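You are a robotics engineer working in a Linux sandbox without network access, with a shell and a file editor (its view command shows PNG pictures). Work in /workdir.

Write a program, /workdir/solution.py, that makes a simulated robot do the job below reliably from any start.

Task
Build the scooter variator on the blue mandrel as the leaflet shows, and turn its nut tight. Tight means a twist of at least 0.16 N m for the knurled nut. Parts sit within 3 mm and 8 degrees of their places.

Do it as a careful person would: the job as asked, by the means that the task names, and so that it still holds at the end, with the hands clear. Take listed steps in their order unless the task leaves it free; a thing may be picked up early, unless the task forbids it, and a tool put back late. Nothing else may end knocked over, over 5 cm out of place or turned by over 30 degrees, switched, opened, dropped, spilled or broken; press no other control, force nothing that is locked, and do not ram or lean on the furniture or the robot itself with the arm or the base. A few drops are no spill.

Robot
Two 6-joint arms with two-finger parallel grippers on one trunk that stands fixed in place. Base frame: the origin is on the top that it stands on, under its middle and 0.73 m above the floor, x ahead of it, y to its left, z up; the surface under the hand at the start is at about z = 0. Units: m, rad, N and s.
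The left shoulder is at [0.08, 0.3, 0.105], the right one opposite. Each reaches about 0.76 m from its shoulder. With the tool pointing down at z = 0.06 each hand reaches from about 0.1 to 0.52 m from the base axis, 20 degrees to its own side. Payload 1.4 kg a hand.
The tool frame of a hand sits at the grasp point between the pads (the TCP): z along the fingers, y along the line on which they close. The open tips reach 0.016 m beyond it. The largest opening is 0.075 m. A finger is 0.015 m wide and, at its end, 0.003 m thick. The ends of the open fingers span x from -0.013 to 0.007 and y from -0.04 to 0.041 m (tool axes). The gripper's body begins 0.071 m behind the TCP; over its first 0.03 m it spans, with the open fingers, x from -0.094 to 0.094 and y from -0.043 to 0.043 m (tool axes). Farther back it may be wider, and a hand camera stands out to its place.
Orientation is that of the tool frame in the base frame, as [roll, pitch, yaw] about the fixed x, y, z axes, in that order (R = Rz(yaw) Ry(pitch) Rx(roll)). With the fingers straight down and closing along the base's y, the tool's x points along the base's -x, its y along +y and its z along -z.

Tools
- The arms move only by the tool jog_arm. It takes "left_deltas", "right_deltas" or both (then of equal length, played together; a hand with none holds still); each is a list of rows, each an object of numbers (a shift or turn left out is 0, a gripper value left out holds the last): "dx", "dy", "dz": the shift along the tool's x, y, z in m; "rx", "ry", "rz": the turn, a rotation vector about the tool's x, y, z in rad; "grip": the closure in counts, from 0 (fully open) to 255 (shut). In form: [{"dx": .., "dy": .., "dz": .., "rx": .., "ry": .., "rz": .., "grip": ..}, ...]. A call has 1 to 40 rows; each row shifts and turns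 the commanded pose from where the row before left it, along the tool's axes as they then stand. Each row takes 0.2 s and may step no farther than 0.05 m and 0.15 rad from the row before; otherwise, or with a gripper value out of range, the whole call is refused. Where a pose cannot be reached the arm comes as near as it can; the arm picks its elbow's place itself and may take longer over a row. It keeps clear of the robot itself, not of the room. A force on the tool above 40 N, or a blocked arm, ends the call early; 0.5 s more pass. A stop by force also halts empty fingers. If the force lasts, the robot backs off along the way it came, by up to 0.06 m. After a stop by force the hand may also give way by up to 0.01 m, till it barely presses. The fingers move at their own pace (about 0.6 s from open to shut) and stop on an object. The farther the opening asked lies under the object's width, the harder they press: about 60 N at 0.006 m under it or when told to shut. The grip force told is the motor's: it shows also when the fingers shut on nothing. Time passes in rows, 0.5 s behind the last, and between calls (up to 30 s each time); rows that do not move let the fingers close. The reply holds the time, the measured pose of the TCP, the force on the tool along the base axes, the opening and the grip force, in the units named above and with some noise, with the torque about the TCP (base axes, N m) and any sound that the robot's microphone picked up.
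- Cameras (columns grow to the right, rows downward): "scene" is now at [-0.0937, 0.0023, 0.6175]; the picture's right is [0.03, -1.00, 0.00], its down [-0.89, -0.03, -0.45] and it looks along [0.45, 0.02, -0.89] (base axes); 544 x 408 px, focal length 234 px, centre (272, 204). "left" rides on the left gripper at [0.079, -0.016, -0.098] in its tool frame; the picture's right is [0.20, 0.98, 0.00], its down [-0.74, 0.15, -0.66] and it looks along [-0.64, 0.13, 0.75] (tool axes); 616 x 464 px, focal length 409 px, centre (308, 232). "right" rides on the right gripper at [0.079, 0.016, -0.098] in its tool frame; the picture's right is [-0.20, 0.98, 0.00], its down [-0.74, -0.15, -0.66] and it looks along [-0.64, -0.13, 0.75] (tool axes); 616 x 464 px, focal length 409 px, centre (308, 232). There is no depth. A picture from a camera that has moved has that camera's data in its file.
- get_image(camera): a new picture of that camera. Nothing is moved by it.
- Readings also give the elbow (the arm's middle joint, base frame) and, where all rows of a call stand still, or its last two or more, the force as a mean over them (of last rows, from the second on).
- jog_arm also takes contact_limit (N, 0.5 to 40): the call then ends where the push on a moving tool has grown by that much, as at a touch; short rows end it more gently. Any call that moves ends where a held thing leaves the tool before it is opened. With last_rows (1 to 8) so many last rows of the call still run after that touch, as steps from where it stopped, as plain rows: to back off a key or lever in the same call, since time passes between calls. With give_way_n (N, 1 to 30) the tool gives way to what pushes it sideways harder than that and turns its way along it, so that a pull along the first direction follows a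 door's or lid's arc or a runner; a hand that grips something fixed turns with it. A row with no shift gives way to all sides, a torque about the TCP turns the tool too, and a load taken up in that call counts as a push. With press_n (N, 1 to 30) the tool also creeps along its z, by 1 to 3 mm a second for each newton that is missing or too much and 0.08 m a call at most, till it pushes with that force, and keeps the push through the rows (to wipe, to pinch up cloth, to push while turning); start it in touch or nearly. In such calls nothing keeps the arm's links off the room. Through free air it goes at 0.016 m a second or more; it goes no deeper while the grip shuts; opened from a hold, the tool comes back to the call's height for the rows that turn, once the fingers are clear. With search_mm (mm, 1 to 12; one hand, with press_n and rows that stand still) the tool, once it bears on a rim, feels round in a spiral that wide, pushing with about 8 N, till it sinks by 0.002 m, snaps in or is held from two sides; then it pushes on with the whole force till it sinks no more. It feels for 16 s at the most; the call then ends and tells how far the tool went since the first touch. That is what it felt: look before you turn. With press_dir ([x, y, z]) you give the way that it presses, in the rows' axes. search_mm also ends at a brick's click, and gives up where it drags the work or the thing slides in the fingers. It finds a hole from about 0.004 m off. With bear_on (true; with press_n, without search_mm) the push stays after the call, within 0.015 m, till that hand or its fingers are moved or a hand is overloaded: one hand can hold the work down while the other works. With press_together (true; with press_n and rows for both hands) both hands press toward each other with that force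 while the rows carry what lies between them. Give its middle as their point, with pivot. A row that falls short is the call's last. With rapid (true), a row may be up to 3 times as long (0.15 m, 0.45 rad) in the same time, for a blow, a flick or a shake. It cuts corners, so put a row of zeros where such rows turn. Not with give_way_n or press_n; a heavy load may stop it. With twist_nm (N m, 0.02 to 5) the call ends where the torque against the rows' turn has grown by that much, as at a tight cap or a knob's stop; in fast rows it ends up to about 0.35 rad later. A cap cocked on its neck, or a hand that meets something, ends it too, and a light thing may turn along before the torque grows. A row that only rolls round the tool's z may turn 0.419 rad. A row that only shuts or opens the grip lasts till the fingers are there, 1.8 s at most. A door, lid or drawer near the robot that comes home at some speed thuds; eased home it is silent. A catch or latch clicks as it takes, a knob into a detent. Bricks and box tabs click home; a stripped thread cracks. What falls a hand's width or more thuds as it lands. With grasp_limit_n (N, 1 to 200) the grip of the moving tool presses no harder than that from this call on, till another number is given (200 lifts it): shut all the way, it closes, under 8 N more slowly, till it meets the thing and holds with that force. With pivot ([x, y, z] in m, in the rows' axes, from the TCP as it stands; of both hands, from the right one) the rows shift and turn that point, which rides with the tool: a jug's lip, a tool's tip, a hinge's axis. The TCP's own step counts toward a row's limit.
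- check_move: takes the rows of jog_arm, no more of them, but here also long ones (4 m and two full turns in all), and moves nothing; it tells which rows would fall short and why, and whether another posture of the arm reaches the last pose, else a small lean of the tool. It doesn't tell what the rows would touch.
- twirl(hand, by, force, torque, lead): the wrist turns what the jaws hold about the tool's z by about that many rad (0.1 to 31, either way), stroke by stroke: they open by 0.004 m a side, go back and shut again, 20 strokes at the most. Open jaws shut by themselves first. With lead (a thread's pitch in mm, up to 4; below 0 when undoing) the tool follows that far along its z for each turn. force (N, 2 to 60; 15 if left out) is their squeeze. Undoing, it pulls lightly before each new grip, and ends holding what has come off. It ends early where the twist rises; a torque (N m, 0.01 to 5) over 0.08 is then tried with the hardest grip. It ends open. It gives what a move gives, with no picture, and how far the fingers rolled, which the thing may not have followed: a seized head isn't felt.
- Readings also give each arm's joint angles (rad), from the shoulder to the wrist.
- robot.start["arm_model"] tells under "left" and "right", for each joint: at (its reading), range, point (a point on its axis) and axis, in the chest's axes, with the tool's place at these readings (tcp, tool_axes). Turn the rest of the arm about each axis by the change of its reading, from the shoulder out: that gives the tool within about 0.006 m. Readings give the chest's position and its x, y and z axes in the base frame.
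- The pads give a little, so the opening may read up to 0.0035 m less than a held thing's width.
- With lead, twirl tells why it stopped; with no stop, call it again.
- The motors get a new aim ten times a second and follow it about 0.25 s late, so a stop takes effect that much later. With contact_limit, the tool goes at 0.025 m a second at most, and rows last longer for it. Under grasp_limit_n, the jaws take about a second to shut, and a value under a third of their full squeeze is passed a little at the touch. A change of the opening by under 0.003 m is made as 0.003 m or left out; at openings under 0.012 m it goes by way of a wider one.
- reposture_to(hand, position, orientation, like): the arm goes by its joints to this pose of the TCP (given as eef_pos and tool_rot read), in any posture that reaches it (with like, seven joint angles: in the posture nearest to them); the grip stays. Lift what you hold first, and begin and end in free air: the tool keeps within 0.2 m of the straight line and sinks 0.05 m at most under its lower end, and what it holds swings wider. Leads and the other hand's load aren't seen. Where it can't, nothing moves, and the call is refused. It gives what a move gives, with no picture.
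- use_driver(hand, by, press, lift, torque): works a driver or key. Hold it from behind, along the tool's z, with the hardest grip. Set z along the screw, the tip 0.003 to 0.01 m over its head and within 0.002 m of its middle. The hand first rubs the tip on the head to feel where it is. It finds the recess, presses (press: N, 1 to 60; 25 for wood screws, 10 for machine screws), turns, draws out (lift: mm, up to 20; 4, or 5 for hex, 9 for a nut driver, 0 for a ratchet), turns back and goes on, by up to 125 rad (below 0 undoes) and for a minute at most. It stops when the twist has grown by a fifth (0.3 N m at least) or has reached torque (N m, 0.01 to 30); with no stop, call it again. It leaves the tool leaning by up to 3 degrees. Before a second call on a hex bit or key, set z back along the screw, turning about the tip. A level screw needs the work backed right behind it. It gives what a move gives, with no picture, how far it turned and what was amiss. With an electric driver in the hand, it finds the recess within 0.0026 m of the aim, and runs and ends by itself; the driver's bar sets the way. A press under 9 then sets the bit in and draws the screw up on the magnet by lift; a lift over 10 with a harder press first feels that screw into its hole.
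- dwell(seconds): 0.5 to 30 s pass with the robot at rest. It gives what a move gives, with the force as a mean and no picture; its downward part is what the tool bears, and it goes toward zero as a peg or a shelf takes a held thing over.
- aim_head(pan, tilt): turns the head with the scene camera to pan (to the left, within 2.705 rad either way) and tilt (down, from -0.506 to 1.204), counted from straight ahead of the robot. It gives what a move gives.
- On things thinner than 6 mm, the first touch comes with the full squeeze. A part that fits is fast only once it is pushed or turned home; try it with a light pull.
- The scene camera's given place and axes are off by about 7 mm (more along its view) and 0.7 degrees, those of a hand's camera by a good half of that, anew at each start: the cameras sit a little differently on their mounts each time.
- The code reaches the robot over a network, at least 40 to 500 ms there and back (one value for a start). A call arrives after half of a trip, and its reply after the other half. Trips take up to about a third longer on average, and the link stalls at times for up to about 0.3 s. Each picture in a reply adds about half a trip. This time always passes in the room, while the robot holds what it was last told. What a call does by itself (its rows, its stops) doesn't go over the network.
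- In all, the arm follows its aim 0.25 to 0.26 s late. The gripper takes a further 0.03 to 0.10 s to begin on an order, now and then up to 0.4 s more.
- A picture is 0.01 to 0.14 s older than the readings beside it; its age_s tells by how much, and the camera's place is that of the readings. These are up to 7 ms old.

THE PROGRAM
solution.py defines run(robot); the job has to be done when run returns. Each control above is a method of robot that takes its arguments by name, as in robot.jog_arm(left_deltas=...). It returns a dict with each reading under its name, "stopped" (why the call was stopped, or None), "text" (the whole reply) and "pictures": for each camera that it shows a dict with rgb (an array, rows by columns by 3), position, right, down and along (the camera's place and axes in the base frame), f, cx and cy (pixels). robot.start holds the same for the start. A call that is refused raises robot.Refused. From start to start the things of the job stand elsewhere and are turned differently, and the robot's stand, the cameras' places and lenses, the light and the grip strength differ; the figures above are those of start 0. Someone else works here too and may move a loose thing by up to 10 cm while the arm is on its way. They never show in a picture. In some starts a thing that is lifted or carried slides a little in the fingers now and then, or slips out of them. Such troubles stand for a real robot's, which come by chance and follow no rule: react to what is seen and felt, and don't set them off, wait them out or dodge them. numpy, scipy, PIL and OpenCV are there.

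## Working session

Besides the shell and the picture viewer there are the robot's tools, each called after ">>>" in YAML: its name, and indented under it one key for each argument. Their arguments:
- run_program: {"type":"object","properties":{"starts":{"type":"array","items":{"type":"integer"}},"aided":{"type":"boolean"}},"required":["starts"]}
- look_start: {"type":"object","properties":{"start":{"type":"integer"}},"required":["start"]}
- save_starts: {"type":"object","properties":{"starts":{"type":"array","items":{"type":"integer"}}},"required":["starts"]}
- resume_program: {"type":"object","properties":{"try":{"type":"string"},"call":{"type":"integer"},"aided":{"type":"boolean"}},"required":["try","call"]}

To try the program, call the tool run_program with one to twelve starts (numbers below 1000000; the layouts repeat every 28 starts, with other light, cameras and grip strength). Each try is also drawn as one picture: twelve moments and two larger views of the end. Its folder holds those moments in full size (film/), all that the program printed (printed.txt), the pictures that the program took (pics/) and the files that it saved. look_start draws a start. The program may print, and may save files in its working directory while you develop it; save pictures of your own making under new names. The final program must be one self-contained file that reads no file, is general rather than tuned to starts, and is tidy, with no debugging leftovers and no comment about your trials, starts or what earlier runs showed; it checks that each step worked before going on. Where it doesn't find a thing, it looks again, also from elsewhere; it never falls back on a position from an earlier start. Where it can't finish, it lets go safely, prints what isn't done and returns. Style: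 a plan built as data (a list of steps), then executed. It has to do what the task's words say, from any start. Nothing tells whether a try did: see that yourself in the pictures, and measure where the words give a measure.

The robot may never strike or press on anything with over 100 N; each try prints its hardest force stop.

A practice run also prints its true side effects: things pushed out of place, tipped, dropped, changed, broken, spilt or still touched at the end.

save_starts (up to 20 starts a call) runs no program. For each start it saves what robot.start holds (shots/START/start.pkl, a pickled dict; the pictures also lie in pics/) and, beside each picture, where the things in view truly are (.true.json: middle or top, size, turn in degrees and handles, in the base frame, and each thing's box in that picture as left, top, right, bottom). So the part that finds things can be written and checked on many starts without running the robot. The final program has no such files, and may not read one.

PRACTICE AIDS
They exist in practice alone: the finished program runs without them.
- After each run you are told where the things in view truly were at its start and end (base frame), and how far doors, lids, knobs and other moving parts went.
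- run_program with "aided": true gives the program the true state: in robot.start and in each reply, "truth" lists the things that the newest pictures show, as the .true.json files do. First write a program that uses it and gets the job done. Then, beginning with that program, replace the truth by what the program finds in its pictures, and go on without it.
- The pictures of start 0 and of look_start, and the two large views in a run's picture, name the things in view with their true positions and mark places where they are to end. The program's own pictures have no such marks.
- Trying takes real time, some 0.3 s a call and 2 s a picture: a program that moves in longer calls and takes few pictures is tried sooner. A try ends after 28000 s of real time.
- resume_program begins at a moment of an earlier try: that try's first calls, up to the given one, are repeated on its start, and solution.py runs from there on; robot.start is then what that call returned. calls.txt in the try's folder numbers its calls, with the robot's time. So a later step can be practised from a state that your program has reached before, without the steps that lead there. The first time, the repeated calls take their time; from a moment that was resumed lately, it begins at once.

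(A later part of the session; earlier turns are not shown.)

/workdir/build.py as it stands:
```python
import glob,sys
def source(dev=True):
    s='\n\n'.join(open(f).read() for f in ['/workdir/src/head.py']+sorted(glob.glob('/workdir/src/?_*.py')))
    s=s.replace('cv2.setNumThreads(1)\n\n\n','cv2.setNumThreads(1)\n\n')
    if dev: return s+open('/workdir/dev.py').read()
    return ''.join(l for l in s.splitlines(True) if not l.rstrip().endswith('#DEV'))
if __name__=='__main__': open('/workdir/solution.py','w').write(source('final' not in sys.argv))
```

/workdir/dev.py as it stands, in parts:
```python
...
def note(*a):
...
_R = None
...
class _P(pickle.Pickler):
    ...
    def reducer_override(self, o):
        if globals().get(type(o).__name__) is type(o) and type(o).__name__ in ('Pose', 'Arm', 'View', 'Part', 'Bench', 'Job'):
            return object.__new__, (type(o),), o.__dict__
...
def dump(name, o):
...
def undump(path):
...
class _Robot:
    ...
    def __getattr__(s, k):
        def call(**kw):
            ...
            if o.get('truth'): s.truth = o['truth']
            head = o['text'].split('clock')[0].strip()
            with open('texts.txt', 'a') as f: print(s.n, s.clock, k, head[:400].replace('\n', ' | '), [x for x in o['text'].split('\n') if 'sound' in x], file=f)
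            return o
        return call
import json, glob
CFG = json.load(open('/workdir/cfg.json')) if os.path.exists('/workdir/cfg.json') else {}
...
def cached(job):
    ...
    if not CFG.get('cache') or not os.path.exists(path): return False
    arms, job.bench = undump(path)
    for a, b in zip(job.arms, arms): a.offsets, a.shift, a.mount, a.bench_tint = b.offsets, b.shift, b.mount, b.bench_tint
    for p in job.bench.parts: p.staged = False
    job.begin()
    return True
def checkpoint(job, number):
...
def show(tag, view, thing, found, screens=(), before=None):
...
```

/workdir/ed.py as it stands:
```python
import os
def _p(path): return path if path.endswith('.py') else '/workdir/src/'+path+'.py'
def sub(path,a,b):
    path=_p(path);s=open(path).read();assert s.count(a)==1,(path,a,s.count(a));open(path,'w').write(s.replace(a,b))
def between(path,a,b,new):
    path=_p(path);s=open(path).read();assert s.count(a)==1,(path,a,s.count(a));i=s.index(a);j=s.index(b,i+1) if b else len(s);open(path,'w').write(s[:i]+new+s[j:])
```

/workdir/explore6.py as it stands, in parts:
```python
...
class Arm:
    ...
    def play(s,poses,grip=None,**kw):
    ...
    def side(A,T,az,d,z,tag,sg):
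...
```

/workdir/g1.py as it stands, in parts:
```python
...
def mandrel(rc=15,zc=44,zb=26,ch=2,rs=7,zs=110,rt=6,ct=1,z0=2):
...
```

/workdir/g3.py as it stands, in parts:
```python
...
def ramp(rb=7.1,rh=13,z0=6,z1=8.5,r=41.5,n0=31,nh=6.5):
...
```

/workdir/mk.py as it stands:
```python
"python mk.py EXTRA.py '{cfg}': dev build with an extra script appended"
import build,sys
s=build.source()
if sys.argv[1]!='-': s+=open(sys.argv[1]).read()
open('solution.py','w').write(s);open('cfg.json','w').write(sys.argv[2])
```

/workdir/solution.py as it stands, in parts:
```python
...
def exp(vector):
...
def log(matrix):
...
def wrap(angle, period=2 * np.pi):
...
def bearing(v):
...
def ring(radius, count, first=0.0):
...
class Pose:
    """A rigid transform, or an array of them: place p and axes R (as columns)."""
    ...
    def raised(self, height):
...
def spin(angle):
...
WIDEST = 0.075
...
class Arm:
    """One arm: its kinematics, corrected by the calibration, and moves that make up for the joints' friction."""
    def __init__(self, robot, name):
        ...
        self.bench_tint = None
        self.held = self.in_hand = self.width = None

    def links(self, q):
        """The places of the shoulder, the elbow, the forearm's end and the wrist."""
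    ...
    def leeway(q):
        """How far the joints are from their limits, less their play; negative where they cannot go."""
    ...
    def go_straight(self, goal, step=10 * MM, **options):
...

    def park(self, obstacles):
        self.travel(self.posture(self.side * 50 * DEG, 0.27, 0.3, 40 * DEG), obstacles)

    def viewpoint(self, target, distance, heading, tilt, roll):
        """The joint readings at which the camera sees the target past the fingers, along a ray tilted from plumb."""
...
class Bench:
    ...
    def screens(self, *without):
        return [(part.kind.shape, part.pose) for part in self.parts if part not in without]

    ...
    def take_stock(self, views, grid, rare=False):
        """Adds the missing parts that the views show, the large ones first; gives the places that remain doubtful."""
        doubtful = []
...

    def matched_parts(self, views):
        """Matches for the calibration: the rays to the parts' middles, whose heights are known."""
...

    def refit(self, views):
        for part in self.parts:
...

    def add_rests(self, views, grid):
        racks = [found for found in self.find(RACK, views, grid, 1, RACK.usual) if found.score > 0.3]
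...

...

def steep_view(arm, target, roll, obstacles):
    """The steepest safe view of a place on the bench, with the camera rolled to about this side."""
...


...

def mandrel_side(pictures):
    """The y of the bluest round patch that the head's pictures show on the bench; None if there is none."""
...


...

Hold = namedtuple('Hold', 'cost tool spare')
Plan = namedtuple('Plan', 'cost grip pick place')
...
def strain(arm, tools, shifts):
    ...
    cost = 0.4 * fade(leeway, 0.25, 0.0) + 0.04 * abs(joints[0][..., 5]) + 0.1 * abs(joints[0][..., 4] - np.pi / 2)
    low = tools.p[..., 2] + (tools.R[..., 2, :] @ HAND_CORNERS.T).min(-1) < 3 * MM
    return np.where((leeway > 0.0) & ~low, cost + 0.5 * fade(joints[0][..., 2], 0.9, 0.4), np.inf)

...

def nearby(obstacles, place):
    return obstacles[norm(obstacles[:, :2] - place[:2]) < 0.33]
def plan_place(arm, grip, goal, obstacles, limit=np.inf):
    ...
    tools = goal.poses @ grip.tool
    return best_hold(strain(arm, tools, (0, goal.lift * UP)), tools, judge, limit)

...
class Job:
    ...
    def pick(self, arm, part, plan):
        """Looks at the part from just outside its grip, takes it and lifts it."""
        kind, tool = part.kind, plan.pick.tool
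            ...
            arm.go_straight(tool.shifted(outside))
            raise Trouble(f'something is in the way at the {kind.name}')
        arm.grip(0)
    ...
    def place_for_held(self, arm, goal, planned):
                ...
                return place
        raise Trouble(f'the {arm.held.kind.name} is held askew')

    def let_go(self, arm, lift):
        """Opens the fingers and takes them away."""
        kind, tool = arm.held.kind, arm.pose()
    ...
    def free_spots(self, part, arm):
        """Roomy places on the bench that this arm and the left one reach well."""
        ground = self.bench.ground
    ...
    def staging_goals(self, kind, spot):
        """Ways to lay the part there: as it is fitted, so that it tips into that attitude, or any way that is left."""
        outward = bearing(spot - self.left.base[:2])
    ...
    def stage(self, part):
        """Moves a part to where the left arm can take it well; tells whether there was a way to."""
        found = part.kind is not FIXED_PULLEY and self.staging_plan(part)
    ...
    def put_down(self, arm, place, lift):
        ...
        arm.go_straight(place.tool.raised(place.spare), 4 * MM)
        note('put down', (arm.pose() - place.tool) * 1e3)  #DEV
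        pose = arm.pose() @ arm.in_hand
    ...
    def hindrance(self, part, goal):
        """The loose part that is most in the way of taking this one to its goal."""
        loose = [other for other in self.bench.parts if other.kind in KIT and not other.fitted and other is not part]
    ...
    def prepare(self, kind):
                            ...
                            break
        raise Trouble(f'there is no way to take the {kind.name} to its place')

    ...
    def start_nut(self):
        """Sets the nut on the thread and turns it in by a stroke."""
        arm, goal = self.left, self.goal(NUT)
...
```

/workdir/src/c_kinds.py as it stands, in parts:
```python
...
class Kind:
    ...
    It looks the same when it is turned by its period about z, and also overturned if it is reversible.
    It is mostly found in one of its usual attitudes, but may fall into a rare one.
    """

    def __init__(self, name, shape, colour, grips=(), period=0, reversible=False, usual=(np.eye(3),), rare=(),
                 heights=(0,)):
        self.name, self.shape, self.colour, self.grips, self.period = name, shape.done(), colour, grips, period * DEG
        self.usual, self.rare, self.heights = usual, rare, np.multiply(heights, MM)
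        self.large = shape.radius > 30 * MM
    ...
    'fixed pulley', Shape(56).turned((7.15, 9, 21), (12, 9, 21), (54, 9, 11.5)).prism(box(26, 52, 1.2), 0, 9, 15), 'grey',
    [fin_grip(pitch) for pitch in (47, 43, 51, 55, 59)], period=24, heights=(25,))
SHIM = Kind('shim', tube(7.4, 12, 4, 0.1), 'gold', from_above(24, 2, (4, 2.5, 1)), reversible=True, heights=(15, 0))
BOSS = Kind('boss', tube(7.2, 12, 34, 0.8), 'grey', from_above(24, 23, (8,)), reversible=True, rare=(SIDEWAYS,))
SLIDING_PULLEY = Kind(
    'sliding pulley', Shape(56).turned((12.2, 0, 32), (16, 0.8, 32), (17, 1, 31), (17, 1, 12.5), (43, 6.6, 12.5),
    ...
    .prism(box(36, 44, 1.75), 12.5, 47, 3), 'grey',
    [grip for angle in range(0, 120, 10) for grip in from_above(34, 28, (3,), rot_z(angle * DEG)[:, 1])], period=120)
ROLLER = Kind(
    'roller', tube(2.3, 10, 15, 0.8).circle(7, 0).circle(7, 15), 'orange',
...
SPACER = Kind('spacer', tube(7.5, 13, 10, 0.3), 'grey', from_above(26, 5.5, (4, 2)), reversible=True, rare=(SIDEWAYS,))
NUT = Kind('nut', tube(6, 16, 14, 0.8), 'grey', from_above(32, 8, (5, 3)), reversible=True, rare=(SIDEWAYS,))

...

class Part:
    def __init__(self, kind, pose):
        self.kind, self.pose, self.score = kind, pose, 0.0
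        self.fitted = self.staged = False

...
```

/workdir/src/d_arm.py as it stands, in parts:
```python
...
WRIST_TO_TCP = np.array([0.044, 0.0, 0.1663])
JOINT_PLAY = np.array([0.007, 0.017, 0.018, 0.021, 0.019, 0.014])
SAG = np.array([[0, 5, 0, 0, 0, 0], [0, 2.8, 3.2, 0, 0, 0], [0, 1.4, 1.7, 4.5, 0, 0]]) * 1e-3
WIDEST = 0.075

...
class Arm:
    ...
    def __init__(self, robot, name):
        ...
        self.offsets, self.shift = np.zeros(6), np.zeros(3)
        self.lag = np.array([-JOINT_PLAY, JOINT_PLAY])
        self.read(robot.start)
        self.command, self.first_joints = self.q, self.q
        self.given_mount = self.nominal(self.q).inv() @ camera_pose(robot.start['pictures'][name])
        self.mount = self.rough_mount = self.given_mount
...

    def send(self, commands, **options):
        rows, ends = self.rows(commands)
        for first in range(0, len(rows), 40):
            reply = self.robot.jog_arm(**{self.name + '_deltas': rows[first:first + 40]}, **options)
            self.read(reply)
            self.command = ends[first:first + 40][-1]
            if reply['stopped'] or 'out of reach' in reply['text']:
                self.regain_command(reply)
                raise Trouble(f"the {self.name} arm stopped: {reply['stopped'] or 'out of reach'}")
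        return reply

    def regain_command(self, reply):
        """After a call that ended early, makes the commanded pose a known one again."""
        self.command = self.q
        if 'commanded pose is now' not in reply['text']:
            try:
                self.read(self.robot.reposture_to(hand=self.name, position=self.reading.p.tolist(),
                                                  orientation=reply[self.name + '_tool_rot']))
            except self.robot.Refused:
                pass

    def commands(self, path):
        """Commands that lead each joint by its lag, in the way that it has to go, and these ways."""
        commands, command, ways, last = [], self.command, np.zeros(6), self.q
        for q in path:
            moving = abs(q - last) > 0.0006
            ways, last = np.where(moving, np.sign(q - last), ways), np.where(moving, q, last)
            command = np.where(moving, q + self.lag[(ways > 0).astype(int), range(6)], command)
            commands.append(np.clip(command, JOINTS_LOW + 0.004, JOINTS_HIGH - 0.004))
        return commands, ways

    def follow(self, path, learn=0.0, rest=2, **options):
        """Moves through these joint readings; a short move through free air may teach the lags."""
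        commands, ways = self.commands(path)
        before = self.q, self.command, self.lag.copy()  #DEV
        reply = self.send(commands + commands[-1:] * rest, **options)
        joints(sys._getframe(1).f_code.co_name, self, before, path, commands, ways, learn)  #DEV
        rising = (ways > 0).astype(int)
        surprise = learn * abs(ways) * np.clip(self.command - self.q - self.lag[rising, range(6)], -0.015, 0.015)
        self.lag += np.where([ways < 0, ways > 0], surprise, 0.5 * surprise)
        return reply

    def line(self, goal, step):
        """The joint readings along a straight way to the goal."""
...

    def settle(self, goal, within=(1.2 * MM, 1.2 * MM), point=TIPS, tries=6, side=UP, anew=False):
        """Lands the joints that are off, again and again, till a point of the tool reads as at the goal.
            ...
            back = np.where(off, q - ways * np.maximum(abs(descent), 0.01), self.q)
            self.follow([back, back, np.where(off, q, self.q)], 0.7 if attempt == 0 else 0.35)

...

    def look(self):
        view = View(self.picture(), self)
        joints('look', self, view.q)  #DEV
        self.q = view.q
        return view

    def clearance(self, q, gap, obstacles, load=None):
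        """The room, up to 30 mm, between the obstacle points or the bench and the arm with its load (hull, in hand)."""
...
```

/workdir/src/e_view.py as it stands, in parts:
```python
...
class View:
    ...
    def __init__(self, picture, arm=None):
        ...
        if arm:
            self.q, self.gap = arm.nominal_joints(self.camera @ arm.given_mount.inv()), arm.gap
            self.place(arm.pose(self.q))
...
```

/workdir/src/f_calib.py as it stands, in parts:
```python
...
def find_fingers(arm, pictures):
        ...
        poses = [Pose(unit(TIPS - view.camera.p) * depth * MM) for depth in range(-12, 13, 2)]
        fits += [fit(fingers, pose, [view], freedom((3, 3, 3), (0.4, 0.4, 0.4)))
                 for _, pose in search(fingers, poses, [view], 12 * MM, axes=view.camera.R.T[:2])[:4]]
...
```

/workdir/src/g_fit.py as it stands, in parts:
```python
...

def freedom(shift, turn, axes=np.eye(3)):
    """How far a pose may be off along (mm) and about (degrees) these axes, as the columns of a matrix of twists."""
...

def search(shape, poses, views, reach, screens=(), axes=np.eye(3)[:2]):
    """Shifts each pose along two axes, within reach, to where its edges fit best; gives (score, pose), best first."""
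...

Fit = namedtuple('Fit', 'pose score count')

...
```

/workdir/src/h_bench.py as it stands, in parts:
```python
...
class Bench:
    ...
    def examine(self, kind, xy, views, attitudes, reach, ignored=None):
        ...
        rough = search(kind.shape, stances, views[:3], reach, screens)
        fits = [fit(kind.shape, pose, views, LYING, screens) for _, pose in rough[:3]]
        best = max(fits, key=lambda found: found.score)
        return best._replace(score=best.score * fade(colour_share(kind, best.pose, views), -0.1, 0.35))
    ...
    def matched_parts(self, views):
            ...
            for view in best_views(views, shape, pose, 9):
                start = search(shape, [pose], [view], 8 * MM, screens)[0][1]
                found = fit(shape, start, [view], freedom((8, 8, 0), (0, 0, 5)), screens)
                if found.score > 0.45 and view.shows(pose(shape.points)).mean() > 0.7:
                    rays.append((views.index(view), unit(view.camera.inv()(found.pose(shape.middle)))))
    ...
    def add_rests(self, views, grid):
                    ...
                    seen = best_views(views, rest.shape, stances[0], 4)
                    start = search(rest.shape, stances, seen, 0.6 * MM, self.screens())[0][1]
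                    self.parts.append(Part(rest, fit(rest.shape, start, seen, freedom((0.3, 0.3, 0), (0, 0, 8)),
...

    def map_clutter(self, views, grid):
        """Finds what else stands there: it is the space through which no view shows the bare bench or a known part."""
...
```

```bash
cd /workdir; rm -f .gitignore; mkdir -p bak; cp -r src bak/s013; cat > e1.py <<'E'
from ed import *
f='src/e_view.py'
sub(f,"self.q, self.gap = arm.nominal_joints(self.camera @ arm.given_mount.inv()), arm.gap","self.q, self.gap = arm.q, arm.gap")
f='src/d_arm.py'
between(f,"    def look(self):","    def clearance(",'''    def look(self):
        return View(self.picture(), self)

''')
sub(f,"SAG = np","STIFFNESS = np.array([80, 80, 80, 10, 10, 10])\nSAG = np")
sub(f,"        self.command, self.first_joints = self.q, self.q\n","        self.command, self.first_joints, self.carried = self.q, self.q, np.zeros(6)\n")
between(f,"    def send(self","    def line(self",'''    def send(self, commands, **options):
        """Plays the commands; a stop that was asked for by an option is told in the reply, any other is a trouble."""
        rows, ends = self.rows(commands)
        for first in range(0, len(rows), 40):
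            reply = self.robot.jog_arm(**{self.name + '_deltas': rows[first:first + 40]}, **options)
            self.read(reply)
            self.command = ends[first:first + 40][-1]
            if reply['stopped'] or 'out of reach' in reply['text']:
                self.regain_command(reply)
                if 'amount asked' in (reply['stopped'] or ''):
                    break
                raise Trouble(f"the {self.name} arm stopped: {reply['stopped'] or 'out of reach'}")
        if self.held and not self.is_holding():
            raise Trouble(f'the {self.held.kind.name} has slipped out')
        return reply

    def regain_command(self, reply):
        """After a call that ended early, makes the commanded pose a known one again."""
        self.command, self.carried = self.q, np.zeros(6)
        if 'commanded pose is now' not in reply['text']:
            try:
                self.read(self.robot.reposture_to(hand=self.name, position=self.reading.p.tolist(),
                                                  orientation=reply[self.name + '_tool_rot']))
            except self.robot.Refused:
                pass

    def is_holding(self):
        return self.width - 5 * MM < self.gap < self.width + 4 * MM

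    def burden(self, q):
        """How much farther the soft joints must be told to go to bear the held part."""
        if not self.held:
            return np.zeros(6)
        middle = self.in_hand(self.held.kind.shape.middle)
        rises = np.array([self.nominal(q + step)(middle)[2] for step in 1e-4 * np.eye(6)]) - self.nominal(q)(middle)[2]
        return self.held.kind.weight * rises / 1e-4 / STIFFNESS

    def commands(self, path):
        """Commands that lead each joint by its lag, in the way that it has to go, and these ways."""
        commands, command, ways, last = [], self.command - self.carried, np.zeros(6), self.q
        for q in path:
            moving = abs(q - last) > 0.0006
            ways, last = np.where(moving, np.sign(q - last), ways), np.where(moving, q, last)
            command = np.where(moving, q + self.lag[(ways > 0).astype(int), range(6)], command)
            commands.append(np.clip(command + self.burden(q), JOINTS_LOW + 0.004, JOINTS_HIGH - 0.004))
        return commands, ways

    def follow(self, path, learn=0.0, rest=2, **options):
        """Moves through these joint readings; a short move through free air may teach the lags."""
        commands, ways = self.commands(path)
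        before = self.q, self.command, self.lag.copy()  #DEV
        self.carried = self.burden(path[-1])
        reply = self.send(commands + commands[-1:] * rest, **options)
        joints(sys._getframe(1).f_code.co_name, self, before, path, commands, ways, learn, self.carried)  #DEV
        lag = self.command - self.carried - self.q
        surprise = learn * abs(ways) * np.clip(lag - self.lag[(ways > 0).astype(int), range(6)], -0.012, 0.012)
        self.lag = np.clip(self.lag + np.where([ways < 0, ways > 0], surprise, 0.5 * surprise),
                           USUAL_LAG - 0.018, USUAL_LAG + 0.018)
        return reply

''')
sub(f,"JOINT_PLAY = np.array([0.007, 0.017, 0.018, 0.021, 0.019, 0.014])\n","JOINT_PLAY = np.array([0.007, 0.017, 0.018, 0.021, 0.019, 0.014])\nUSUAL_LAG = np.array([[-8, -26, -23, -23, -15, -12], [6, 17, 15, 21, 16, 13]]) * 1e-3\n")
sub(f,"self.lag = np.array([-JOINT_PLAY, JOINT_PLAY])","self.lag = USUAL_LAG")
sub(f,"def settle(self, goal, within=(1.2 * MM, 1.2 * MM), point=TIPS, tries=6, side=UP, anew=False):","def settle(self, goal, within=(1.2 * MM, 1.2 * MM), point=TIPS, tries=6, side=UP, anew=False, learn=0.4):")
sub(f,"np.where(off, q, self.q)], 0.7 if attempt == 0 else 0.35)","np.where(off, q, self.q)], learn)")
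f='src/c_kinds.py'
sub(f,"""    It is mostly found in one of its usual attitudes, but may fall into a rare one.
""","""    It is mostly found in one of its usual attitudes, but may fall into a rare one.
    It lies at one of its heights (mm), and weighs about so many newtons.
""")
sub(f,"heights=(0,)):","heights=(0,), weight=0.2):")
sub(f,"self.usual, self.rare, self.heights = usual, rare, np.multiply(heights, MM)","self.usual, self.rare, self.heights, self.weight = usual, rare, np.multiply(heights, MM), weight")
sub(f,"period=24, heights=(25,))","period=24, heights=(25, 0), weight=2.9)")
sub(f,"reversible=True, rare=(SIDEWAYS,))\nSLIDING","reversible=True, rare=(SIDEWAYS,),\n            weight=0.7)\nSLIDING")
sub(f,"rot_z(angle * DEG)[:, 1])], period=120)\nROLLER","rot_z(angle * DEG)[:, 1])], period=120,\n    weight=2.8)\nROLLER")
sub(f,"rot_z(angle * DEG)[:, 1])], period=120)\nSLIDE","rot_z(angle * DEG)[:, 1])], period=120,\n    weight=1.0)\nSLIDE")
sub(f,"from_above(32, 8, (5, 3)), reversible=True, rare=(SIDEWAYS,))","from_above(32, 8, (5, 3)), reversible=True, rare=(SIDEWAYS,), weight=0.6)")
f='src/g_fit.py'
between(f,"def search(","Fit = namedtuple",'''def search(shape, poses, views, reach, screens=(), axes=LEVEL):
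    """Shifts the poses along two axes, within reach, to where their edges fit well; gives these poses, the best first."""
    step = np.clip(reach / 9, 0.6 * MM, max(1.2 * MM, shape.radius / 12))
    line = step * np.arange(-round(reach / step), round(reach / step) + 1)
    shifts = np.array(list(itertools.product(line, line))) @ axes
    sums, counts = np.zeros((len(poses), len(shifts))), np.zeros(len(poses))
    middle = poses[0](shape.middle)
    for view in views:
        moves = view.project(middle + shifts) - view.project(middle)
        edges = Edges(view, np.concatenate([pose(shape.hull.corners) for pose in poses]), abs(moves).max() + 6)
        field = edges.softened(max(0.5, 0.45 * step * view.f / norm(middle - view.camera.p)))
        near, outlined = screens_before(shape, poses[0], view, screens), None
        for k, pose in enumerate(poses):
            if outlined is None or norm(pose.p - outlined.p) > 5 * MM or (pose.R * outlined.R).sum() < 2.985:
                outlined, (points, tangents) = pose, visible_edges(shape, pose, view, near, min(reach / 2, 2 * MM))
            every = len(points) // 300 + 1
            if len(points):
                pixels, normals = in_picture(view, pose, points[::every], tangents[::every])
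                sums[k] += every * edges.sample(field, pixels[:, None] + moves, normals)[0].sum(0)
                counts[k] += len(points)
    scores = sums / (counts + 0.3 * counts.max() + 1)[:, None]
    peaks = scores == ndimage.maximum_filter(scores.reshape(-1, len(line), len(line)), (1, 5, 5)).reshape(scores.shape)
    return [poses[k].shifted(shifts[j]) for k, j in np.argwhere(peaks)[np.argsort(-scores[peaks])[:8]]]


''')
sub(f,"def freedom(","LEVEL = np.eye(3)[:2]\n\n\ndef freedom(")
open(f,'a').write('''

def locate(shape, poses, views, reach, free, screens=(), axes=LEVEL, count=4, **options):
    """The best of the fits that begin at the likeliest shifts of these poses."""
    return max((fit(shape, pose, views, free, screens, **options)
                for pose in search(shape, poses, views, reach, screens, axes)[:count]), key=lambda found: found.score)
''')
f='src/f_calib.py'
between(f,"        fits += [fit(fingers","    best = max(",'''        fits.append(locate(fingers, poses, [view], 12 * MM, freedom((3, 3, 3), (0.4, 0.4, 0.4)), axes=view.camera.R.T[:2]))
''')
f='src/h_bench.py'
sub(f,"fits = [fit(kind.shape, pose, views, LYING, screens) for _, pose in rough[:3]]","fits = [fit(kind.shape, pose, views, LYING, screens) for pose in rough[:3]]")
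sub(f,"""                start = search(shape, [pose], [view], 8 * MM, screens)[0][1]
                found = fit(shape, start, [view], freedom((8, 8, 0), (0, 0, 5)), screens)
""","""                found = locate(shape, [pose], [view], 8 * MM, freedom((8, 8, 0), (0, 0, 5)), screens, count=2)
""")
between(f,"                    start = search(rest.shape","    def map_clutter",'''                    found = locate(rest.shape, stances, seen, 0.6 * MM, freedom((0.3, 0.3, 0), (0, 0, 8)), self.screens())
                    self.parts.append(Part(rest, found.pose))

''')
sub('dev.py',"""            head = o['text'].split('clock')[0].strip()
            with open('texts.txt', 'a') as f: print(s.n, s.clock, k, head[:400].replace('\\n', ' | '), [x for x in o['text'].split('\\n') if 'sound' in x], file=f)""",
"""            tail = o['text'].split('head pan')[-1].split('\\n', 1)[1:] if 'head pan' in o['text'] else [o['text'][:80]]
            with open('texts.txt', 'a') as f: print(s.n, s.clock, k, ''.join(tail)[:400].replace('\\n', ' | '), [x for x in o['text'].split('\\n') if 'sound' in x or 'heard' in x] or '', file=f)""")
E
python e1.py; python - <<'E'
import pickle
for k in (0,2,5,9,11,13):
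    s=pickle.load(open(f'/workdir/shots/{k}/start.pkl','rb'))
    if k==0: print([x for x in s])
    print(k,s['left_eef_pos'],s['left_tool_rot'],s['pictures']['left']['position'],s['pictures']['left']['f'],s['pictures']['right']['f'])
E
```

```text
['stopped', 'text', 'clock', 'left_eef_pos', 'left_tool_rot', 'left_contact_force', 'left_ft_torque', 'left_finger_gap', 'left_grasp_force', 'left_joint angles', 'left_elbow', 'right_eef_pos', 'right_tool_rot', 'right_contact_force', 'right_ft_torque', 'right_finger_gap', 'right_grasp_force', 'right_joint angles', 'right_elbow', 'chest position', 'chest axes', 'head pan, tilt', 'pictures', 'arm_model']
0 [0.4004, 0.2924, 0.1139] [-3.122, 0.003, -3.133] [0.322  0.2758 0.2122] 409.3 409.3
2 [0.3988, 0.2929, 0.1177] [-3.122, 0.002, -3.131] [0.3223 0.2776 0.2166] 409.3 409.3
5 [0.396, 0.2923, 0.1239] [-3.123, -0.009, -3.136] [0.3166 0.2773 0.2236] 409.3 409.3
9 [0.4002, 0.2925, 0.1149] [-3.121, 0.005, -3.131] [0.3194 0.2778 0.2135] 409.3 409.3
11 [0.1834, 0.625, 0.1136] [-3.138, -0.025, -3.124] [0.1098 0.6082 0.2146] 409.3 409.3
13 [0.3999, 0.2919, 0.1153] [-3.121, 0.002, -3.133] [0.3205 0.2753 0.2138] 409.3 409.3
```

```bash
cd /workdir; cat > src/k_job.py <<'E'
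# ---------------------------------------------------------------- knowing where things are

SEATS = {FIXED_PULLEY: 0.0333, SHIM: 0.0543, BOSS: 0.0583, SLIDING_PULLEY: 0.0543, RAMP_PLATE: 0.0873, SPACER: 0.1053,
         NUT: 0.1153}
ROLLER_SEAT, SLIDE_SEAT = Pose([0.028, 0.0075, 0.023], SIDEWAYS), Pose([0.036, 0, 0.0325])
FINE = (5, 4, 3, 2, 2, 1.5)


def lost(part, what):
    """Marks a part as one that has to be found again, and gives the trouble to raise."""
    part.lost, part.fitted = True, False
    return Trouble(f'the {part.kind.name} {what}')


def alike(kind, poses):
    """All the poses that look like these."""
    both = Pose.stack(poses)[:, None] @ kind.likenesses
    return Pose(both.p.reshape(-1, 3), both.R.reshape(-1, 3, 3))


def nearest_alike(kind, poses, pose):
    """The pose that looks like one of these and differs least from the given one."""
    options = alike(kind, poses)
    best = options[np.argmin(30 * norm(options.p - pose.p) - (options.R * pose.R).sum((1, 2)))]
    return best if kind.period else best @ spin(log(best.R.T @ pose.R)[2])


class Watcher:
    """Keeps track of the loose parts, the held part and the stack on the mandrel, by the hands' cameras."""

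    def __init__(self, robot):
        self.robot, self.bench = robot, Bench()
        self.arms = self.left, self.right = Arm(robot, 'left'), Arm(robot, 'right')
        self.mandrel = self.surveyed = self.middle = self.grid = None

    def survey(self):
        """Calibrates the arms, finds all the parts and maps the rest of the bench."""
        self.bench, self.mandrel = Bench(), None
        guess = mandrel_side([self.robot.start['pictures']['scene']])
        for arm in self.arms:
            arm.rise()
            arm.grip(WIDEST)
            find_fingers(arm, [self.robot.start['pictures'][arm.name], arm.picture()])
            arm.grip(0)
            arm.park(unknown_bench(guess or 0.0))
        if cached(self): return  #DEV
        self.middle = mandrel_side([self.robot.start['pictures']['scene'],
                                    self.robot.get_image(camera='scene')['pictures']['scene']]) or 0.2
        self.grid = Grid((-0.05, self.middle - 0.45), (0.72, 0.85), 2 * MM)
        views, self.bench.clutter = [], unknown_bench(self.middle)
        for arm in self.arms:
            own = self.tour(arm, survey_stops(arm, self.middle, self.bench.clutter))
            arm.bench_tint = bench_tint(own, self.middle) if own else None
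            for view in own:
                view.bench_tint = arm.bench_tint
            views += own
        dump('survey', (self.arms, views, self.middle))  #DEV
        matches = matched_features(views)
        calibrate(self.arms, views, matches)
        self.bench.take_stock(views, self.grid)
        calibrate(self.arms, views, np.r_[matches, self.bench.matched_parts(views)])
        self.bench.review(views)
        self.bench.take_stock(views, self.grid, rare=True)
        views += self.look_for_missing()
        self.bench.add_rests(views, self.grid)
        self.bench.map_clutter(views, Grid((-0.1, self.middle - 0.55), (0.8, 1.05), 6 * MM))
        dump('cache', (self.arms, self.bench, self.middle))  #DEV
        self.begin_stack()

    def begin_stack(self):
        self.mandrel, = self.bench.all(MANDREL)
        self.mandrel.pose = self.surveyed = Pose(self.mandrel.pose.p * [1, 1, 0])
        self.mandrel.fitted = True

    def stack(self):
        return [part for part in self.bench.parts if part.fitted]

    def seats(self, kind):
        """The places on the stack that are still free for this kind."""
        if kind in SEATS:
            outward = bearing(self.surveyed.p - self.left.base)
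            yaws = {FIXED_PULLEY: (0, 12 * DEG), SLIDING_PULLEY: (outward, outward + np.pi),
                    RAMP_PLATE: [pulley.pose.yaw for pulley in self.bench.all(SLIDING_PULLEY)]}.get(kind, (0,))
            return [self.mandrel.pose @ Pose(SEATS[kind] * UP, rot_z(yaw - self.mandrel.pose.yaw)) for yaw in yaws]
        pulley, = self.bench.all(SLIDING_PULLEY)
        seats = ([pulley.pose @ spin(angle * DEG) @ ROLLER_SEAT for angle in range(30, 360, 60)] if kind is ROLLER else
                 [pulley.pose @ spin(angle * DEG) @ SLIDE_SEAT for angle in range(0, 360, 120)])
        return [seat for seat in seats
                if all(norm(seat(kind.shape.middle) - part.middle) > 10 * MM for part in self.bench.all(kind, True))]

    def above(self, pose, height):
        return pose.shifted(height * self.mandrel.pose.R[:, 2])

    # ------------------------------------------------ close looks

    def see_part(self, part, view, turns=None):
        """Corrects a loose part's pose from a close picture."""
        kind, shape, screens = part.kind, part.kind.shape, self.bench.screens(part)
        level = part.pose if part.aloft else kind.settled(part.pose).raised(part.support())
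        if turns is None:
            round_on_top = kind is FIXED_PULLEY or not kind.period and abs(level.R[2, 2]) > 0.5
            turns = np.array([0] if round_on_top else [0, -1, 1]) * min(10 * DEG, 3 * MM / shape.radius)
        free = freedom((3, 3, 1.2), (0.5, 0.5, 10 * (len(turns) > 1)))
        for reach in (7 * MM, 16 * MM):
            found = locate(shape, [level.turned(turn, part.middle) for turn in turns], [view], reach, free, screens)
            if found.score > 0.45:
                break
        show('part', view, part, found, screens)  #DEV
        if found.score * fade(colour_share(kind, found.pose, [view]), -0.5, 0.2) < 0.35:
            raise lost(part, 'is not in its place')
        part.pose = found.pose

    def see_fins(self, part):
        """Finds how the fixed pulley is turned; its fins show only from the side."""
        for view in self.tour(self.left, [close_view(self.left, part.middle, (60, 54, 48), 0, self.bench.obstacles())], False):
            self.see_part(part, view, np.arange(-12, 12, 1.5) * DEG)

    def see_hold(self, arm, view, first=False):
        """Corrects the pose of the held part in the hand, where the picture shows enough of it."""
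        part, shape, screens = arm.held, arm.held.kind.shape, self.bench.screens(arm.held)
        part.pose = guess = view.tool @ arm.in_hand
        if len(visible_edges(shape, guess, view, screens)[0]) < 0.6 * len(visible_edges(shape, guess, view, ())[0]):
            return
        swings = part.kind.period or abs(arm.in_hand.R[1, 2]) < 0.7
        free = freedom((1.5, 0.3, 1.5), (1.5, 5 * bool(swings), 1.5), view.tool.R)
        found = fit(shape, guess, [view], free, screens, FINE)
        if first or found.score < 0.8 * part.score:
            poses = [nudge_about(guess, np.r_[0, 0, 0, view.tool.R[:, 1] * turn * DEG], view.tool(TIPS))
                     for turn in ((0, -5, 5, -10, 10, -16, 16, -24, 24) if swings else (0,))]
            other = locate(shape, poses, [view], 7 * MM, free, screens, view.tool.R.T[::2], reaches=FINE)
            found = other if other.score > 1.1 * found.score else found
        show('hold', view, part, found, screens, guess)  #DEV
        if found.score > 0.3:
            part.pose, part.score, arm.in_hand = found.pose, found.score, view.tool.inv() @ found.pose

    def see_stack(self, view, before=None, reaches=(5 * MM, 15 * MM)):
        """Moves the mandrel and all that is on it to where this picture has them; a part may be before them."""
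        base, turning = self.mandrel.pose, bool(self.bench.all(SLIDING_PULLEY, True))
        group = Group([(part.kind.shape, base.inv() @ part.pose) for part in self.stack()])
        screens, guess = [(before.kind.shape, before.pose)] if before else [], self.surveyed @ spin(base.yaw)
        for reach in reaches:
            turns = np.arange(-1, 1.1, 0.25 if reach > 5 * MM else 1) * reach / 0.1 if turning else (0,)
            poses = [(base @ spin(turn)).raised(rise * MM) for turn in turns for rise in (0, -2.5, 2.5)]
            found = locate(group, poses, [view], reach, freedom((2, 2, 1.5), (0.6, 0.6, 3 * turning)), screens, guess=guess)
            if found.score > 0.38:
                break
        show('stack', view, group, found, screens, guess)  #DEV
        if found.score < 0.27:
            raise Trouble('the mandrel is not seen')
        moved = (found.pose(group.middle) - guess(group.middle)) * [1, 1, 0]
        self.surveyed = self.surveyed.shifted(moved * (0.3 if norm(moved) < 5 * MM else 1))
        for part in self.stack() + [before] * (before is not None and before is not view.arm.held):
            part.pose = found.pose @ base.inv() @ part.pose
        if self.bench.all(RAMP_PLATE, True):
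            for part in self.bench.all(SLIDING_PULLEY) + self.bench.all(RAMP_PLATE):
                found = fit(part.kind.shape, part.pose, [view], freedom((0.2, 0.2, 0.3), (0, 0, 3), part.pose.R),
                            self.bench.screens(part), (6, 4, 3, 2, 2, 1.5))
                note('  yaw', part.kind.name, round(found.score, 2), (found.pose - part.pose)[5:] / DEG)  #DEV
                part.pose = part.pose @ spin(log(part.pose.R.T @ found.pose.R)[2])

    def see_seated(self, part, view):
        """Makes sure that the part sits where it was put, and counts it to the stack."""
        kind = part.kind
        if not kind.large:
            part.pose = nearest_alike(kind, self.seats(kind), part.pose)
        part.fitted = kind.large
        self.see_stack(view, None if kind.large else part)
        screens = self.bench.screens(part)
        found = fit(kind.shape, part.pose, [view], freedom((1, 1, 2), (2, 2, 3)), screens, (6, 4, 3, 2, 2, 1.5))
        show('seated', view, part, found, screens)  #DEV
        if found.score < 0.3 or norm(found.pose(kind.shape.middle) - part.middle) > 2.5 * MM:
            raise lost(part, 'is not seen in its seat')
        part.fitted = True

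    def see_nut(self, view):
        """How high over its seat the nut is on the shaft."""
        nut, = self.bench.all(NUT)
        nut.fitted = False
        self.see_stack(view, nut)
        seat, screens = self.seats(NUT)[0], self.bench.screens(nut)
        found = locate(NUT.shape, [self.above(seat, height * MM) for height in range(-2, 18, 2)], [view], 0.6 * MM,
                       freedom((0.3, 0.3, 3), (1, 1, 0)), screens)
        show('nut', view, nut, found, screens, seat)  #DEV
        if found.score < 0.3:
            raise lost(nut, 'is not on the shaft')
        nut.pose, nut.fitted = found.pose, True
        return (found.pose.p - seat.p)[2]

    # ------------------------------------------------ looking again

    def tour(self, arm, stops, park=True):
        """Pictures from those of the stops that the arm gets to."""
        views, stops, obstacles = [], [q for q in stops if q is not None], self.bench.obstacles(arm.held)
        while stops:
            try:
                arm.travel(stops.pop(int(np.argmin([abs(q - arm.q).max() for q in stops]))), obstacles)
                views.append(arm.look())
            except Trouble as trouble:
                print(f'A view is left out: {trouble}.')
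        if park:
            arm.park(obstacles)
        return views

    def look_round(self, place):
        """Pictures of the bench round a place, by the hand that is nearer to it."""
        arm = self.right if place[1] < -0.1 and self.right.bench_tint is not None else self.left
        if arm is self.right:
            self.left.park(self.bench.obstacles())
        stops = [steep_view(arm, np.r_[place[:2] + shift, 0], roll, self.bench.obstacles(), 0.3)
                 for shift, roll in zip(ring(0.05, 3, bearing(place - arm.base)), (0, -100, 100))]
        views = self.tour(arm, stops, arm is self.right)
        self.bench.review(views)
        self.bench.take_stock(views, self.grid, rare=True)

    def look_for_missing(self):
        """Looks all over the bench, from ever new sides, till no part is missing; gives the pictures."""
        views = []
        for shift in ring(0.035, 3):
            if self.bench.missing():
                self.left.park(self.bench.obstacles())
                for arm in self.arms:
                    if arm.bench_tint is not None:
                        views += self.tour(arm, bench_stops(arm, self.middle, self.bench.obstacles(), shift))
                self.bench.review(views)
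                self.bench.take_stock(views, self.grid, rare=True)
        if self.bench.missing():
            raise Trouble('not found: ' + ', '.join(kind.name for kind in self.bench.missing()))
        return views

    def stack_views(self):
        """Close pictures of the stack from three sides; their cameras are made to agree on where it stands."""
        target, placed = self.mandrel.pose(0.09 * UP), []
        stops = [close_view(self.left, target, tilts, heading, self.bench.obstacles(self.left.held))
                 for tilts, heading in (((35, 45, 25), -70), ((10, 20, 30), 0), ((35, 45, 25), 70))]
        for view in self.tour(self.left, stops, False):
            try:
                self.see_stack(view, reaches=(5 * MM, 15 * MM, 40 * MM))
                placed.append((view, self.mandrel.pose))
            except Trouble as trouble:
                print(f'A view is left out: {trouble}.')
        for view, pose in placed:
            view.place(self.mandrel.pose @ pose.inv() @ view.tool)
        return [view for view, _ in placed]

    def find_on_stack(self, part, views):
        """Tells whether a lost part lies in a seat, or is caught above one."""
        kind, screens = part.kind, self.bench.screens(part)
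        seats = [seat @ spin(turn) for seat in self.seats(kind)
                 for turn in (np.arange(0, kind.period, 4 * DEG) if kind.large else (0,))]
        top = SHAFT_TOP - SEATS[kind] if kind in SEATS else 16 * MM
        poses = [self.above(seat, height) for seat in seats for height in np.arange(0, top + MM, 2.5 * MM)]
        found = locate(kind.shape, poses, views, 0.6 * MM, freedom((1, 1, 2), (3, 3, 3)), screens, count=6)
        show('again', views[0], part, found, screens)  #DEV
        if found.score * fade(colour_share(kind, found.pose, views), -0.1, 0.35) < 0.35:
            return False
        seat = nearest_alike(kind, seats, found.pose)
        part.fitted = kind is NUT or norm((found.pose - seat)[:3]) < 2.5 * MM and norm((found.pose - seat)[3:]) < 7 * DEG
        part.pose, part.aloft, part.staged, part.lost = found.pose, True, True, False
        return True
E
cat > src/l_handle.py <<'E'
# ---------------------------------------------------------------- handling things

class Handler(Watcher):
    """Picks parts up, puts them down, and moves them about till the left arm can take them to the mandrel."""

    def travel(self, arm, tool):
        arm.travel(arm.joints(tool), self.bench.obstacles(arm.held))

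    def pick(self, arm, part, plan):
        """Looks at the part from just outside its grip, takes it and lifts it."""
        kind, tool = part.kind, plan.pick.tool
        on_part, outside, arm.width = part.pose.inv() @ tool, entry(tool, kind), plan.grip.width
        arm.grip(arm.width + OPENING)
        self.travel(arm, tool.shifted(outside))
        for attempt in range(4):
            arm.settle(tool.shifted(outside), side=outside, anew=attempt == 0)
            self.see_part(part, arm.look())
            tool = part.pose @ on_part
            error = tool.shifted(outside) - arm.pose()
            if norm(error[:2]) < 2.5 * MM and norm(error[3:]) < 3 * DEG:
                break
        if norm(tool.p - plan.pick.tool.p) > 6 * MM and not is_roomy(arm, tool, arm.width, self.bench.obstacles(part)):
            raise Trouble(f'the {kind.name} has been moved')
        if kind is FIXED_PULLEY:
            tool = tool @ Pose([2 * MM, 0, 0])
        arm.way_out, arm.mishaps = [tool.shifted(outside)], arm.mishaps + [tool]
        arm.go_straight(tool, 8 * MM)
        note('at grip', (tool - arm.pose()) * 1e3)  #DEV
        arm.settle(tool, (1.5 * MM, 1.5 * MM), tries=2, side=outside, learn=0.2)
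        note('at grip', (tool - arm.pose()) * 1e3)  #DEV
        if norm(tool(TIPS) - arm.pose()(TIPS)) > 4 * MM:
            raise Trouble(f'something is in the way at the {kind.name}')
        arm.grip(0)
        meant, got, middle = on_part.inv(), arm.pose().inv() @ part.pose, kind.shape.middle
        twist = np.r_[got(middle) - meant(middle), (got - meant)[3:]] * [1, 0, 1, 0, 1, 0]
        arm.held, arm.in_hand, part.score = part, nudge_about(meant, twist, meant(middle)), 0.0
        note('gap', round(arm.gap * 1e3, 1), arm.width * 1e3)  #DEV
        if not arm.is_holding():
            raise Trouble(f'the {kind.name} was missed')
        lift = max(35 * MM, SHAFT_TOP + 8 * MM - part.pose.p[2]) if part.aloft else 35 * MM
        arm.way_out, part.aloft = [arm.pose().raised(lift)], False
        arm.go_straight(arm.way_out[0], 7 * MM, learn=0.3)
        arm.way_out, arm.mishaps = [], arm.mishaps[:-1]
        self.see_hold(arm, arm.look(), first=True)

    def place_for_held(self, arm, *goals):
        """How to put the held part down at the first of these goals that allows it."""
        grip, obstacles = Grip(arm.in_hand.inv(), arm.width, 0), self.bench.obstacles(arm.held)
        for goal in goals:
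            place = plan_place(arm, grip, goal, obstacles)
            if place.tool:
                return place
        raise Trouble(f'the {arm.held.kind.name} is held askew')

    def let_go(self, arm, lift):
        """Opens the fingers and takes them away."""
        kind, tool = arm.held.kind, arm.pose()
        tool = tool.shifted(entry(tool, kind)) if kind is FIXED_PULLEY else tool
        arm.grip(arm.width + LET_GO)
        arm.held, arm.way_out = None, [tool, *arm.way_out[-1:]]
        if kind is FIXED_PULLEY:
            arm.go_straight(tool, 7 * MM)
        arm.go_straight(tool.raised(lift), 10 * MM)
        arm.way_out = []

    def put_down(self, arm, *goals):
        part, place = arm.held, self.place_for_held(arm, *goals)
        self.travel(arm, place.tool.raised(goals[0].lift))
        arm.settle(place.tool.raised(goals[0].lift), (3 * MM, 3 * MM), tries=1)
        self.see_hold(arm, arm.look())
        place = self.place_for_held(arm, Goal(Pose.stack([place.part]), goals[0].lift), *goals)
        arm.go_straight(place.tool.raised(place.spare + 8 * MM), 8 * MM, learn=0.3)
        arm.go_straight(place.tool.raised(place.spare), 4 * MM)
        note('put down', (arm.pose() - place.tool) * 1e3)  #DEV
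        part.pose, part.staged = part.kind.settled(arm.pose() @ arm.in_hand), True
        self.let_go(arm, goals[0].lift)
        self.see_part(part, arm.look())

    def lay_aside(self, arm):
        """Puts the held part down on a free place, in the best attitude that its hold allows."""
        goals = [list(self.staging_goals(arm.held.kind, spot)) for spot in self.free_spots(arm.held, arm)]
        self.put_down(arm, *itertools.chain(*zip(*goals)))

    # ------------------------------------------------ moving parts to better places

    def free_spots(self, part, arm):
        """Roomy places on the bench that this arm and the left one reach well."""
        ground = self.bench.ground
        room = cKDTree(self.bench.obstacles(part)[:, :2]).query(ground)[0] - part.kind.shape.radius
        far = np.array([norm(ground - one.base[:2]) for one in (self.left, arm)])
        cost = (1.5 * fade(room, 0.1, 0.02) + (room < 0.03) * 9 + (abs(far - 0.3) / 0.15).max(0) ** 2
                + 9 * (norm(ground - part.middle[:2]) < 0.03))
        for _ in range(5):
            spot = ground[cost.argmin()]
            cost = cost + 9 * (norm(ground - spot) < 0.05)
            yield spot

    def staging_goals(self, kind, spot):
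        """Ways to lay the part there: as it is fitted, so that it tips into that attitude, or any way that is left."""
        outward = bearing(spot - self.left.base[:2])
        yaws = [rot_z(outward + (turn + half) * DEG) for turn in (0, -20, 20, -40, 40) for half in (0, 180)]
        tilts = [exp([*axis, 0]) for axis in ring(14 * DEG, 4)]
        for attitudes in ([yaw @ kind.usual[0] for yaw in yaws],
                          [yaw @ tilt @ kind.usual[0] for yaw in yaws for tilt in tilts],
                          [yaw @ R for yaw in yaws for R in kind.usual[1:] + kind.rare if R is not OVERTURNED]):
            if attitudes:
                yield Goal(alike(kind, [kind.resting(R, spot) for R in attitudes]), 36 * MM)

    def staging_plan(self, part):
        arms, obstacles = [arm for arm in self.arms if arm.bench_tint is not None], self.bench.obstacles(part)
        for level in range(3):
            options = []
            for arm in arms:
                if can_pick(arm, part.kind, part.pose, obstacles):
                    for spot in self.free_spots(part, arm):
                        goal = next(itertools.islice(self.staging_goals(part.kind, spot), level, None), None)
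                        plan = goal and plan_move(arm, part.kind, part.pose, goal, obstacles, 2.5)
                        if plan:
                            options.append((plan.cost + 0.3 * (arm is self.right), arm, plan, goal))
                            break
            if options:
                return min(options, key=lambda option: option[0])[1:]
        return None

    def stage(self, part):
        """Moves a part to where the left arm can take it well; tells whether there was a way to."""
        found = part.kind is not FIXED_PULLEY and self.staging_plan(part)
        if not found:
            return False
        arm, plan, goal = found
        note('stage', part.kind.name, arm.name, part.kind.grips.index(plan.grip), round(plan.cost, 2), plan.place.spare, part.pose.p * 1e3, plan.place.tool.p * 1e3)  #DEV
        if arm is self.right:
            self.left.park(self.bench.obstacles())
        self.pick(arm, part, plan)
        self.put_down(arm, Goal(Pose.stack([plan.place.part]), goal.lift), goal)
        if arm is self.right:
            arm.park(self.bench.obstacles())
        return True

    def hindrance(self, part, goal):
        """The loose part that is most in the way of taking this one to its goal."""
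        loose = [other for other in self.bench.parts if other.kind in KIT and not other.fitted and other is not part]
        plan = plan_move(self.left, part.kind, part.pose, goal, self.bench.obstacles(part, *loose))
        if not plan or not loose:
            return None
        q = self.left.joints(plan.pick.tool.shifted(entry(plan.pick.tool, part.kind) / 2))
        return min(loose, key=lambda other: self.left.clearance(q, plan.grip.width + OPENING, other.pose(other.kind.shape.skin)))

    def prepare(self, kind, goal):
        """A loose part of this kind and the plan that takes it to the goal; parts are moved about till there is one."""
        for _ in range(5):
            parts = sorted(self.bench.all(kind, False), key=lambda part: (not part.staged, norm(part.middle - self.left.base)))
            for part in parts:
                plan = plan_move(self.left, kind, part.pose, goal, self.bench.obstacles(part), 3.0 if part.staged else 1.35)
                if plan:
                    return part, plan
            if not any(self.stage(part) for part in parts):
                for part in parts:
                    part.staged = True
                    if not plan_move(self.left, kind, part.pose, goal, self.bench.obstacles(part)):
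                        other = self.hindrance(part, goal)
                        if other and self.stage(other):
                            break
        raise Trouble(f'there is no way to take the {kind.name} to its place')

    # ------------------------------------------------ after a trouble

    def withdraw(self, arm):
        """Takes the hand out of whatever it is in, and finds out whether it still holds its part."""
        arm.read(self.robot.dwell(seconds=1))
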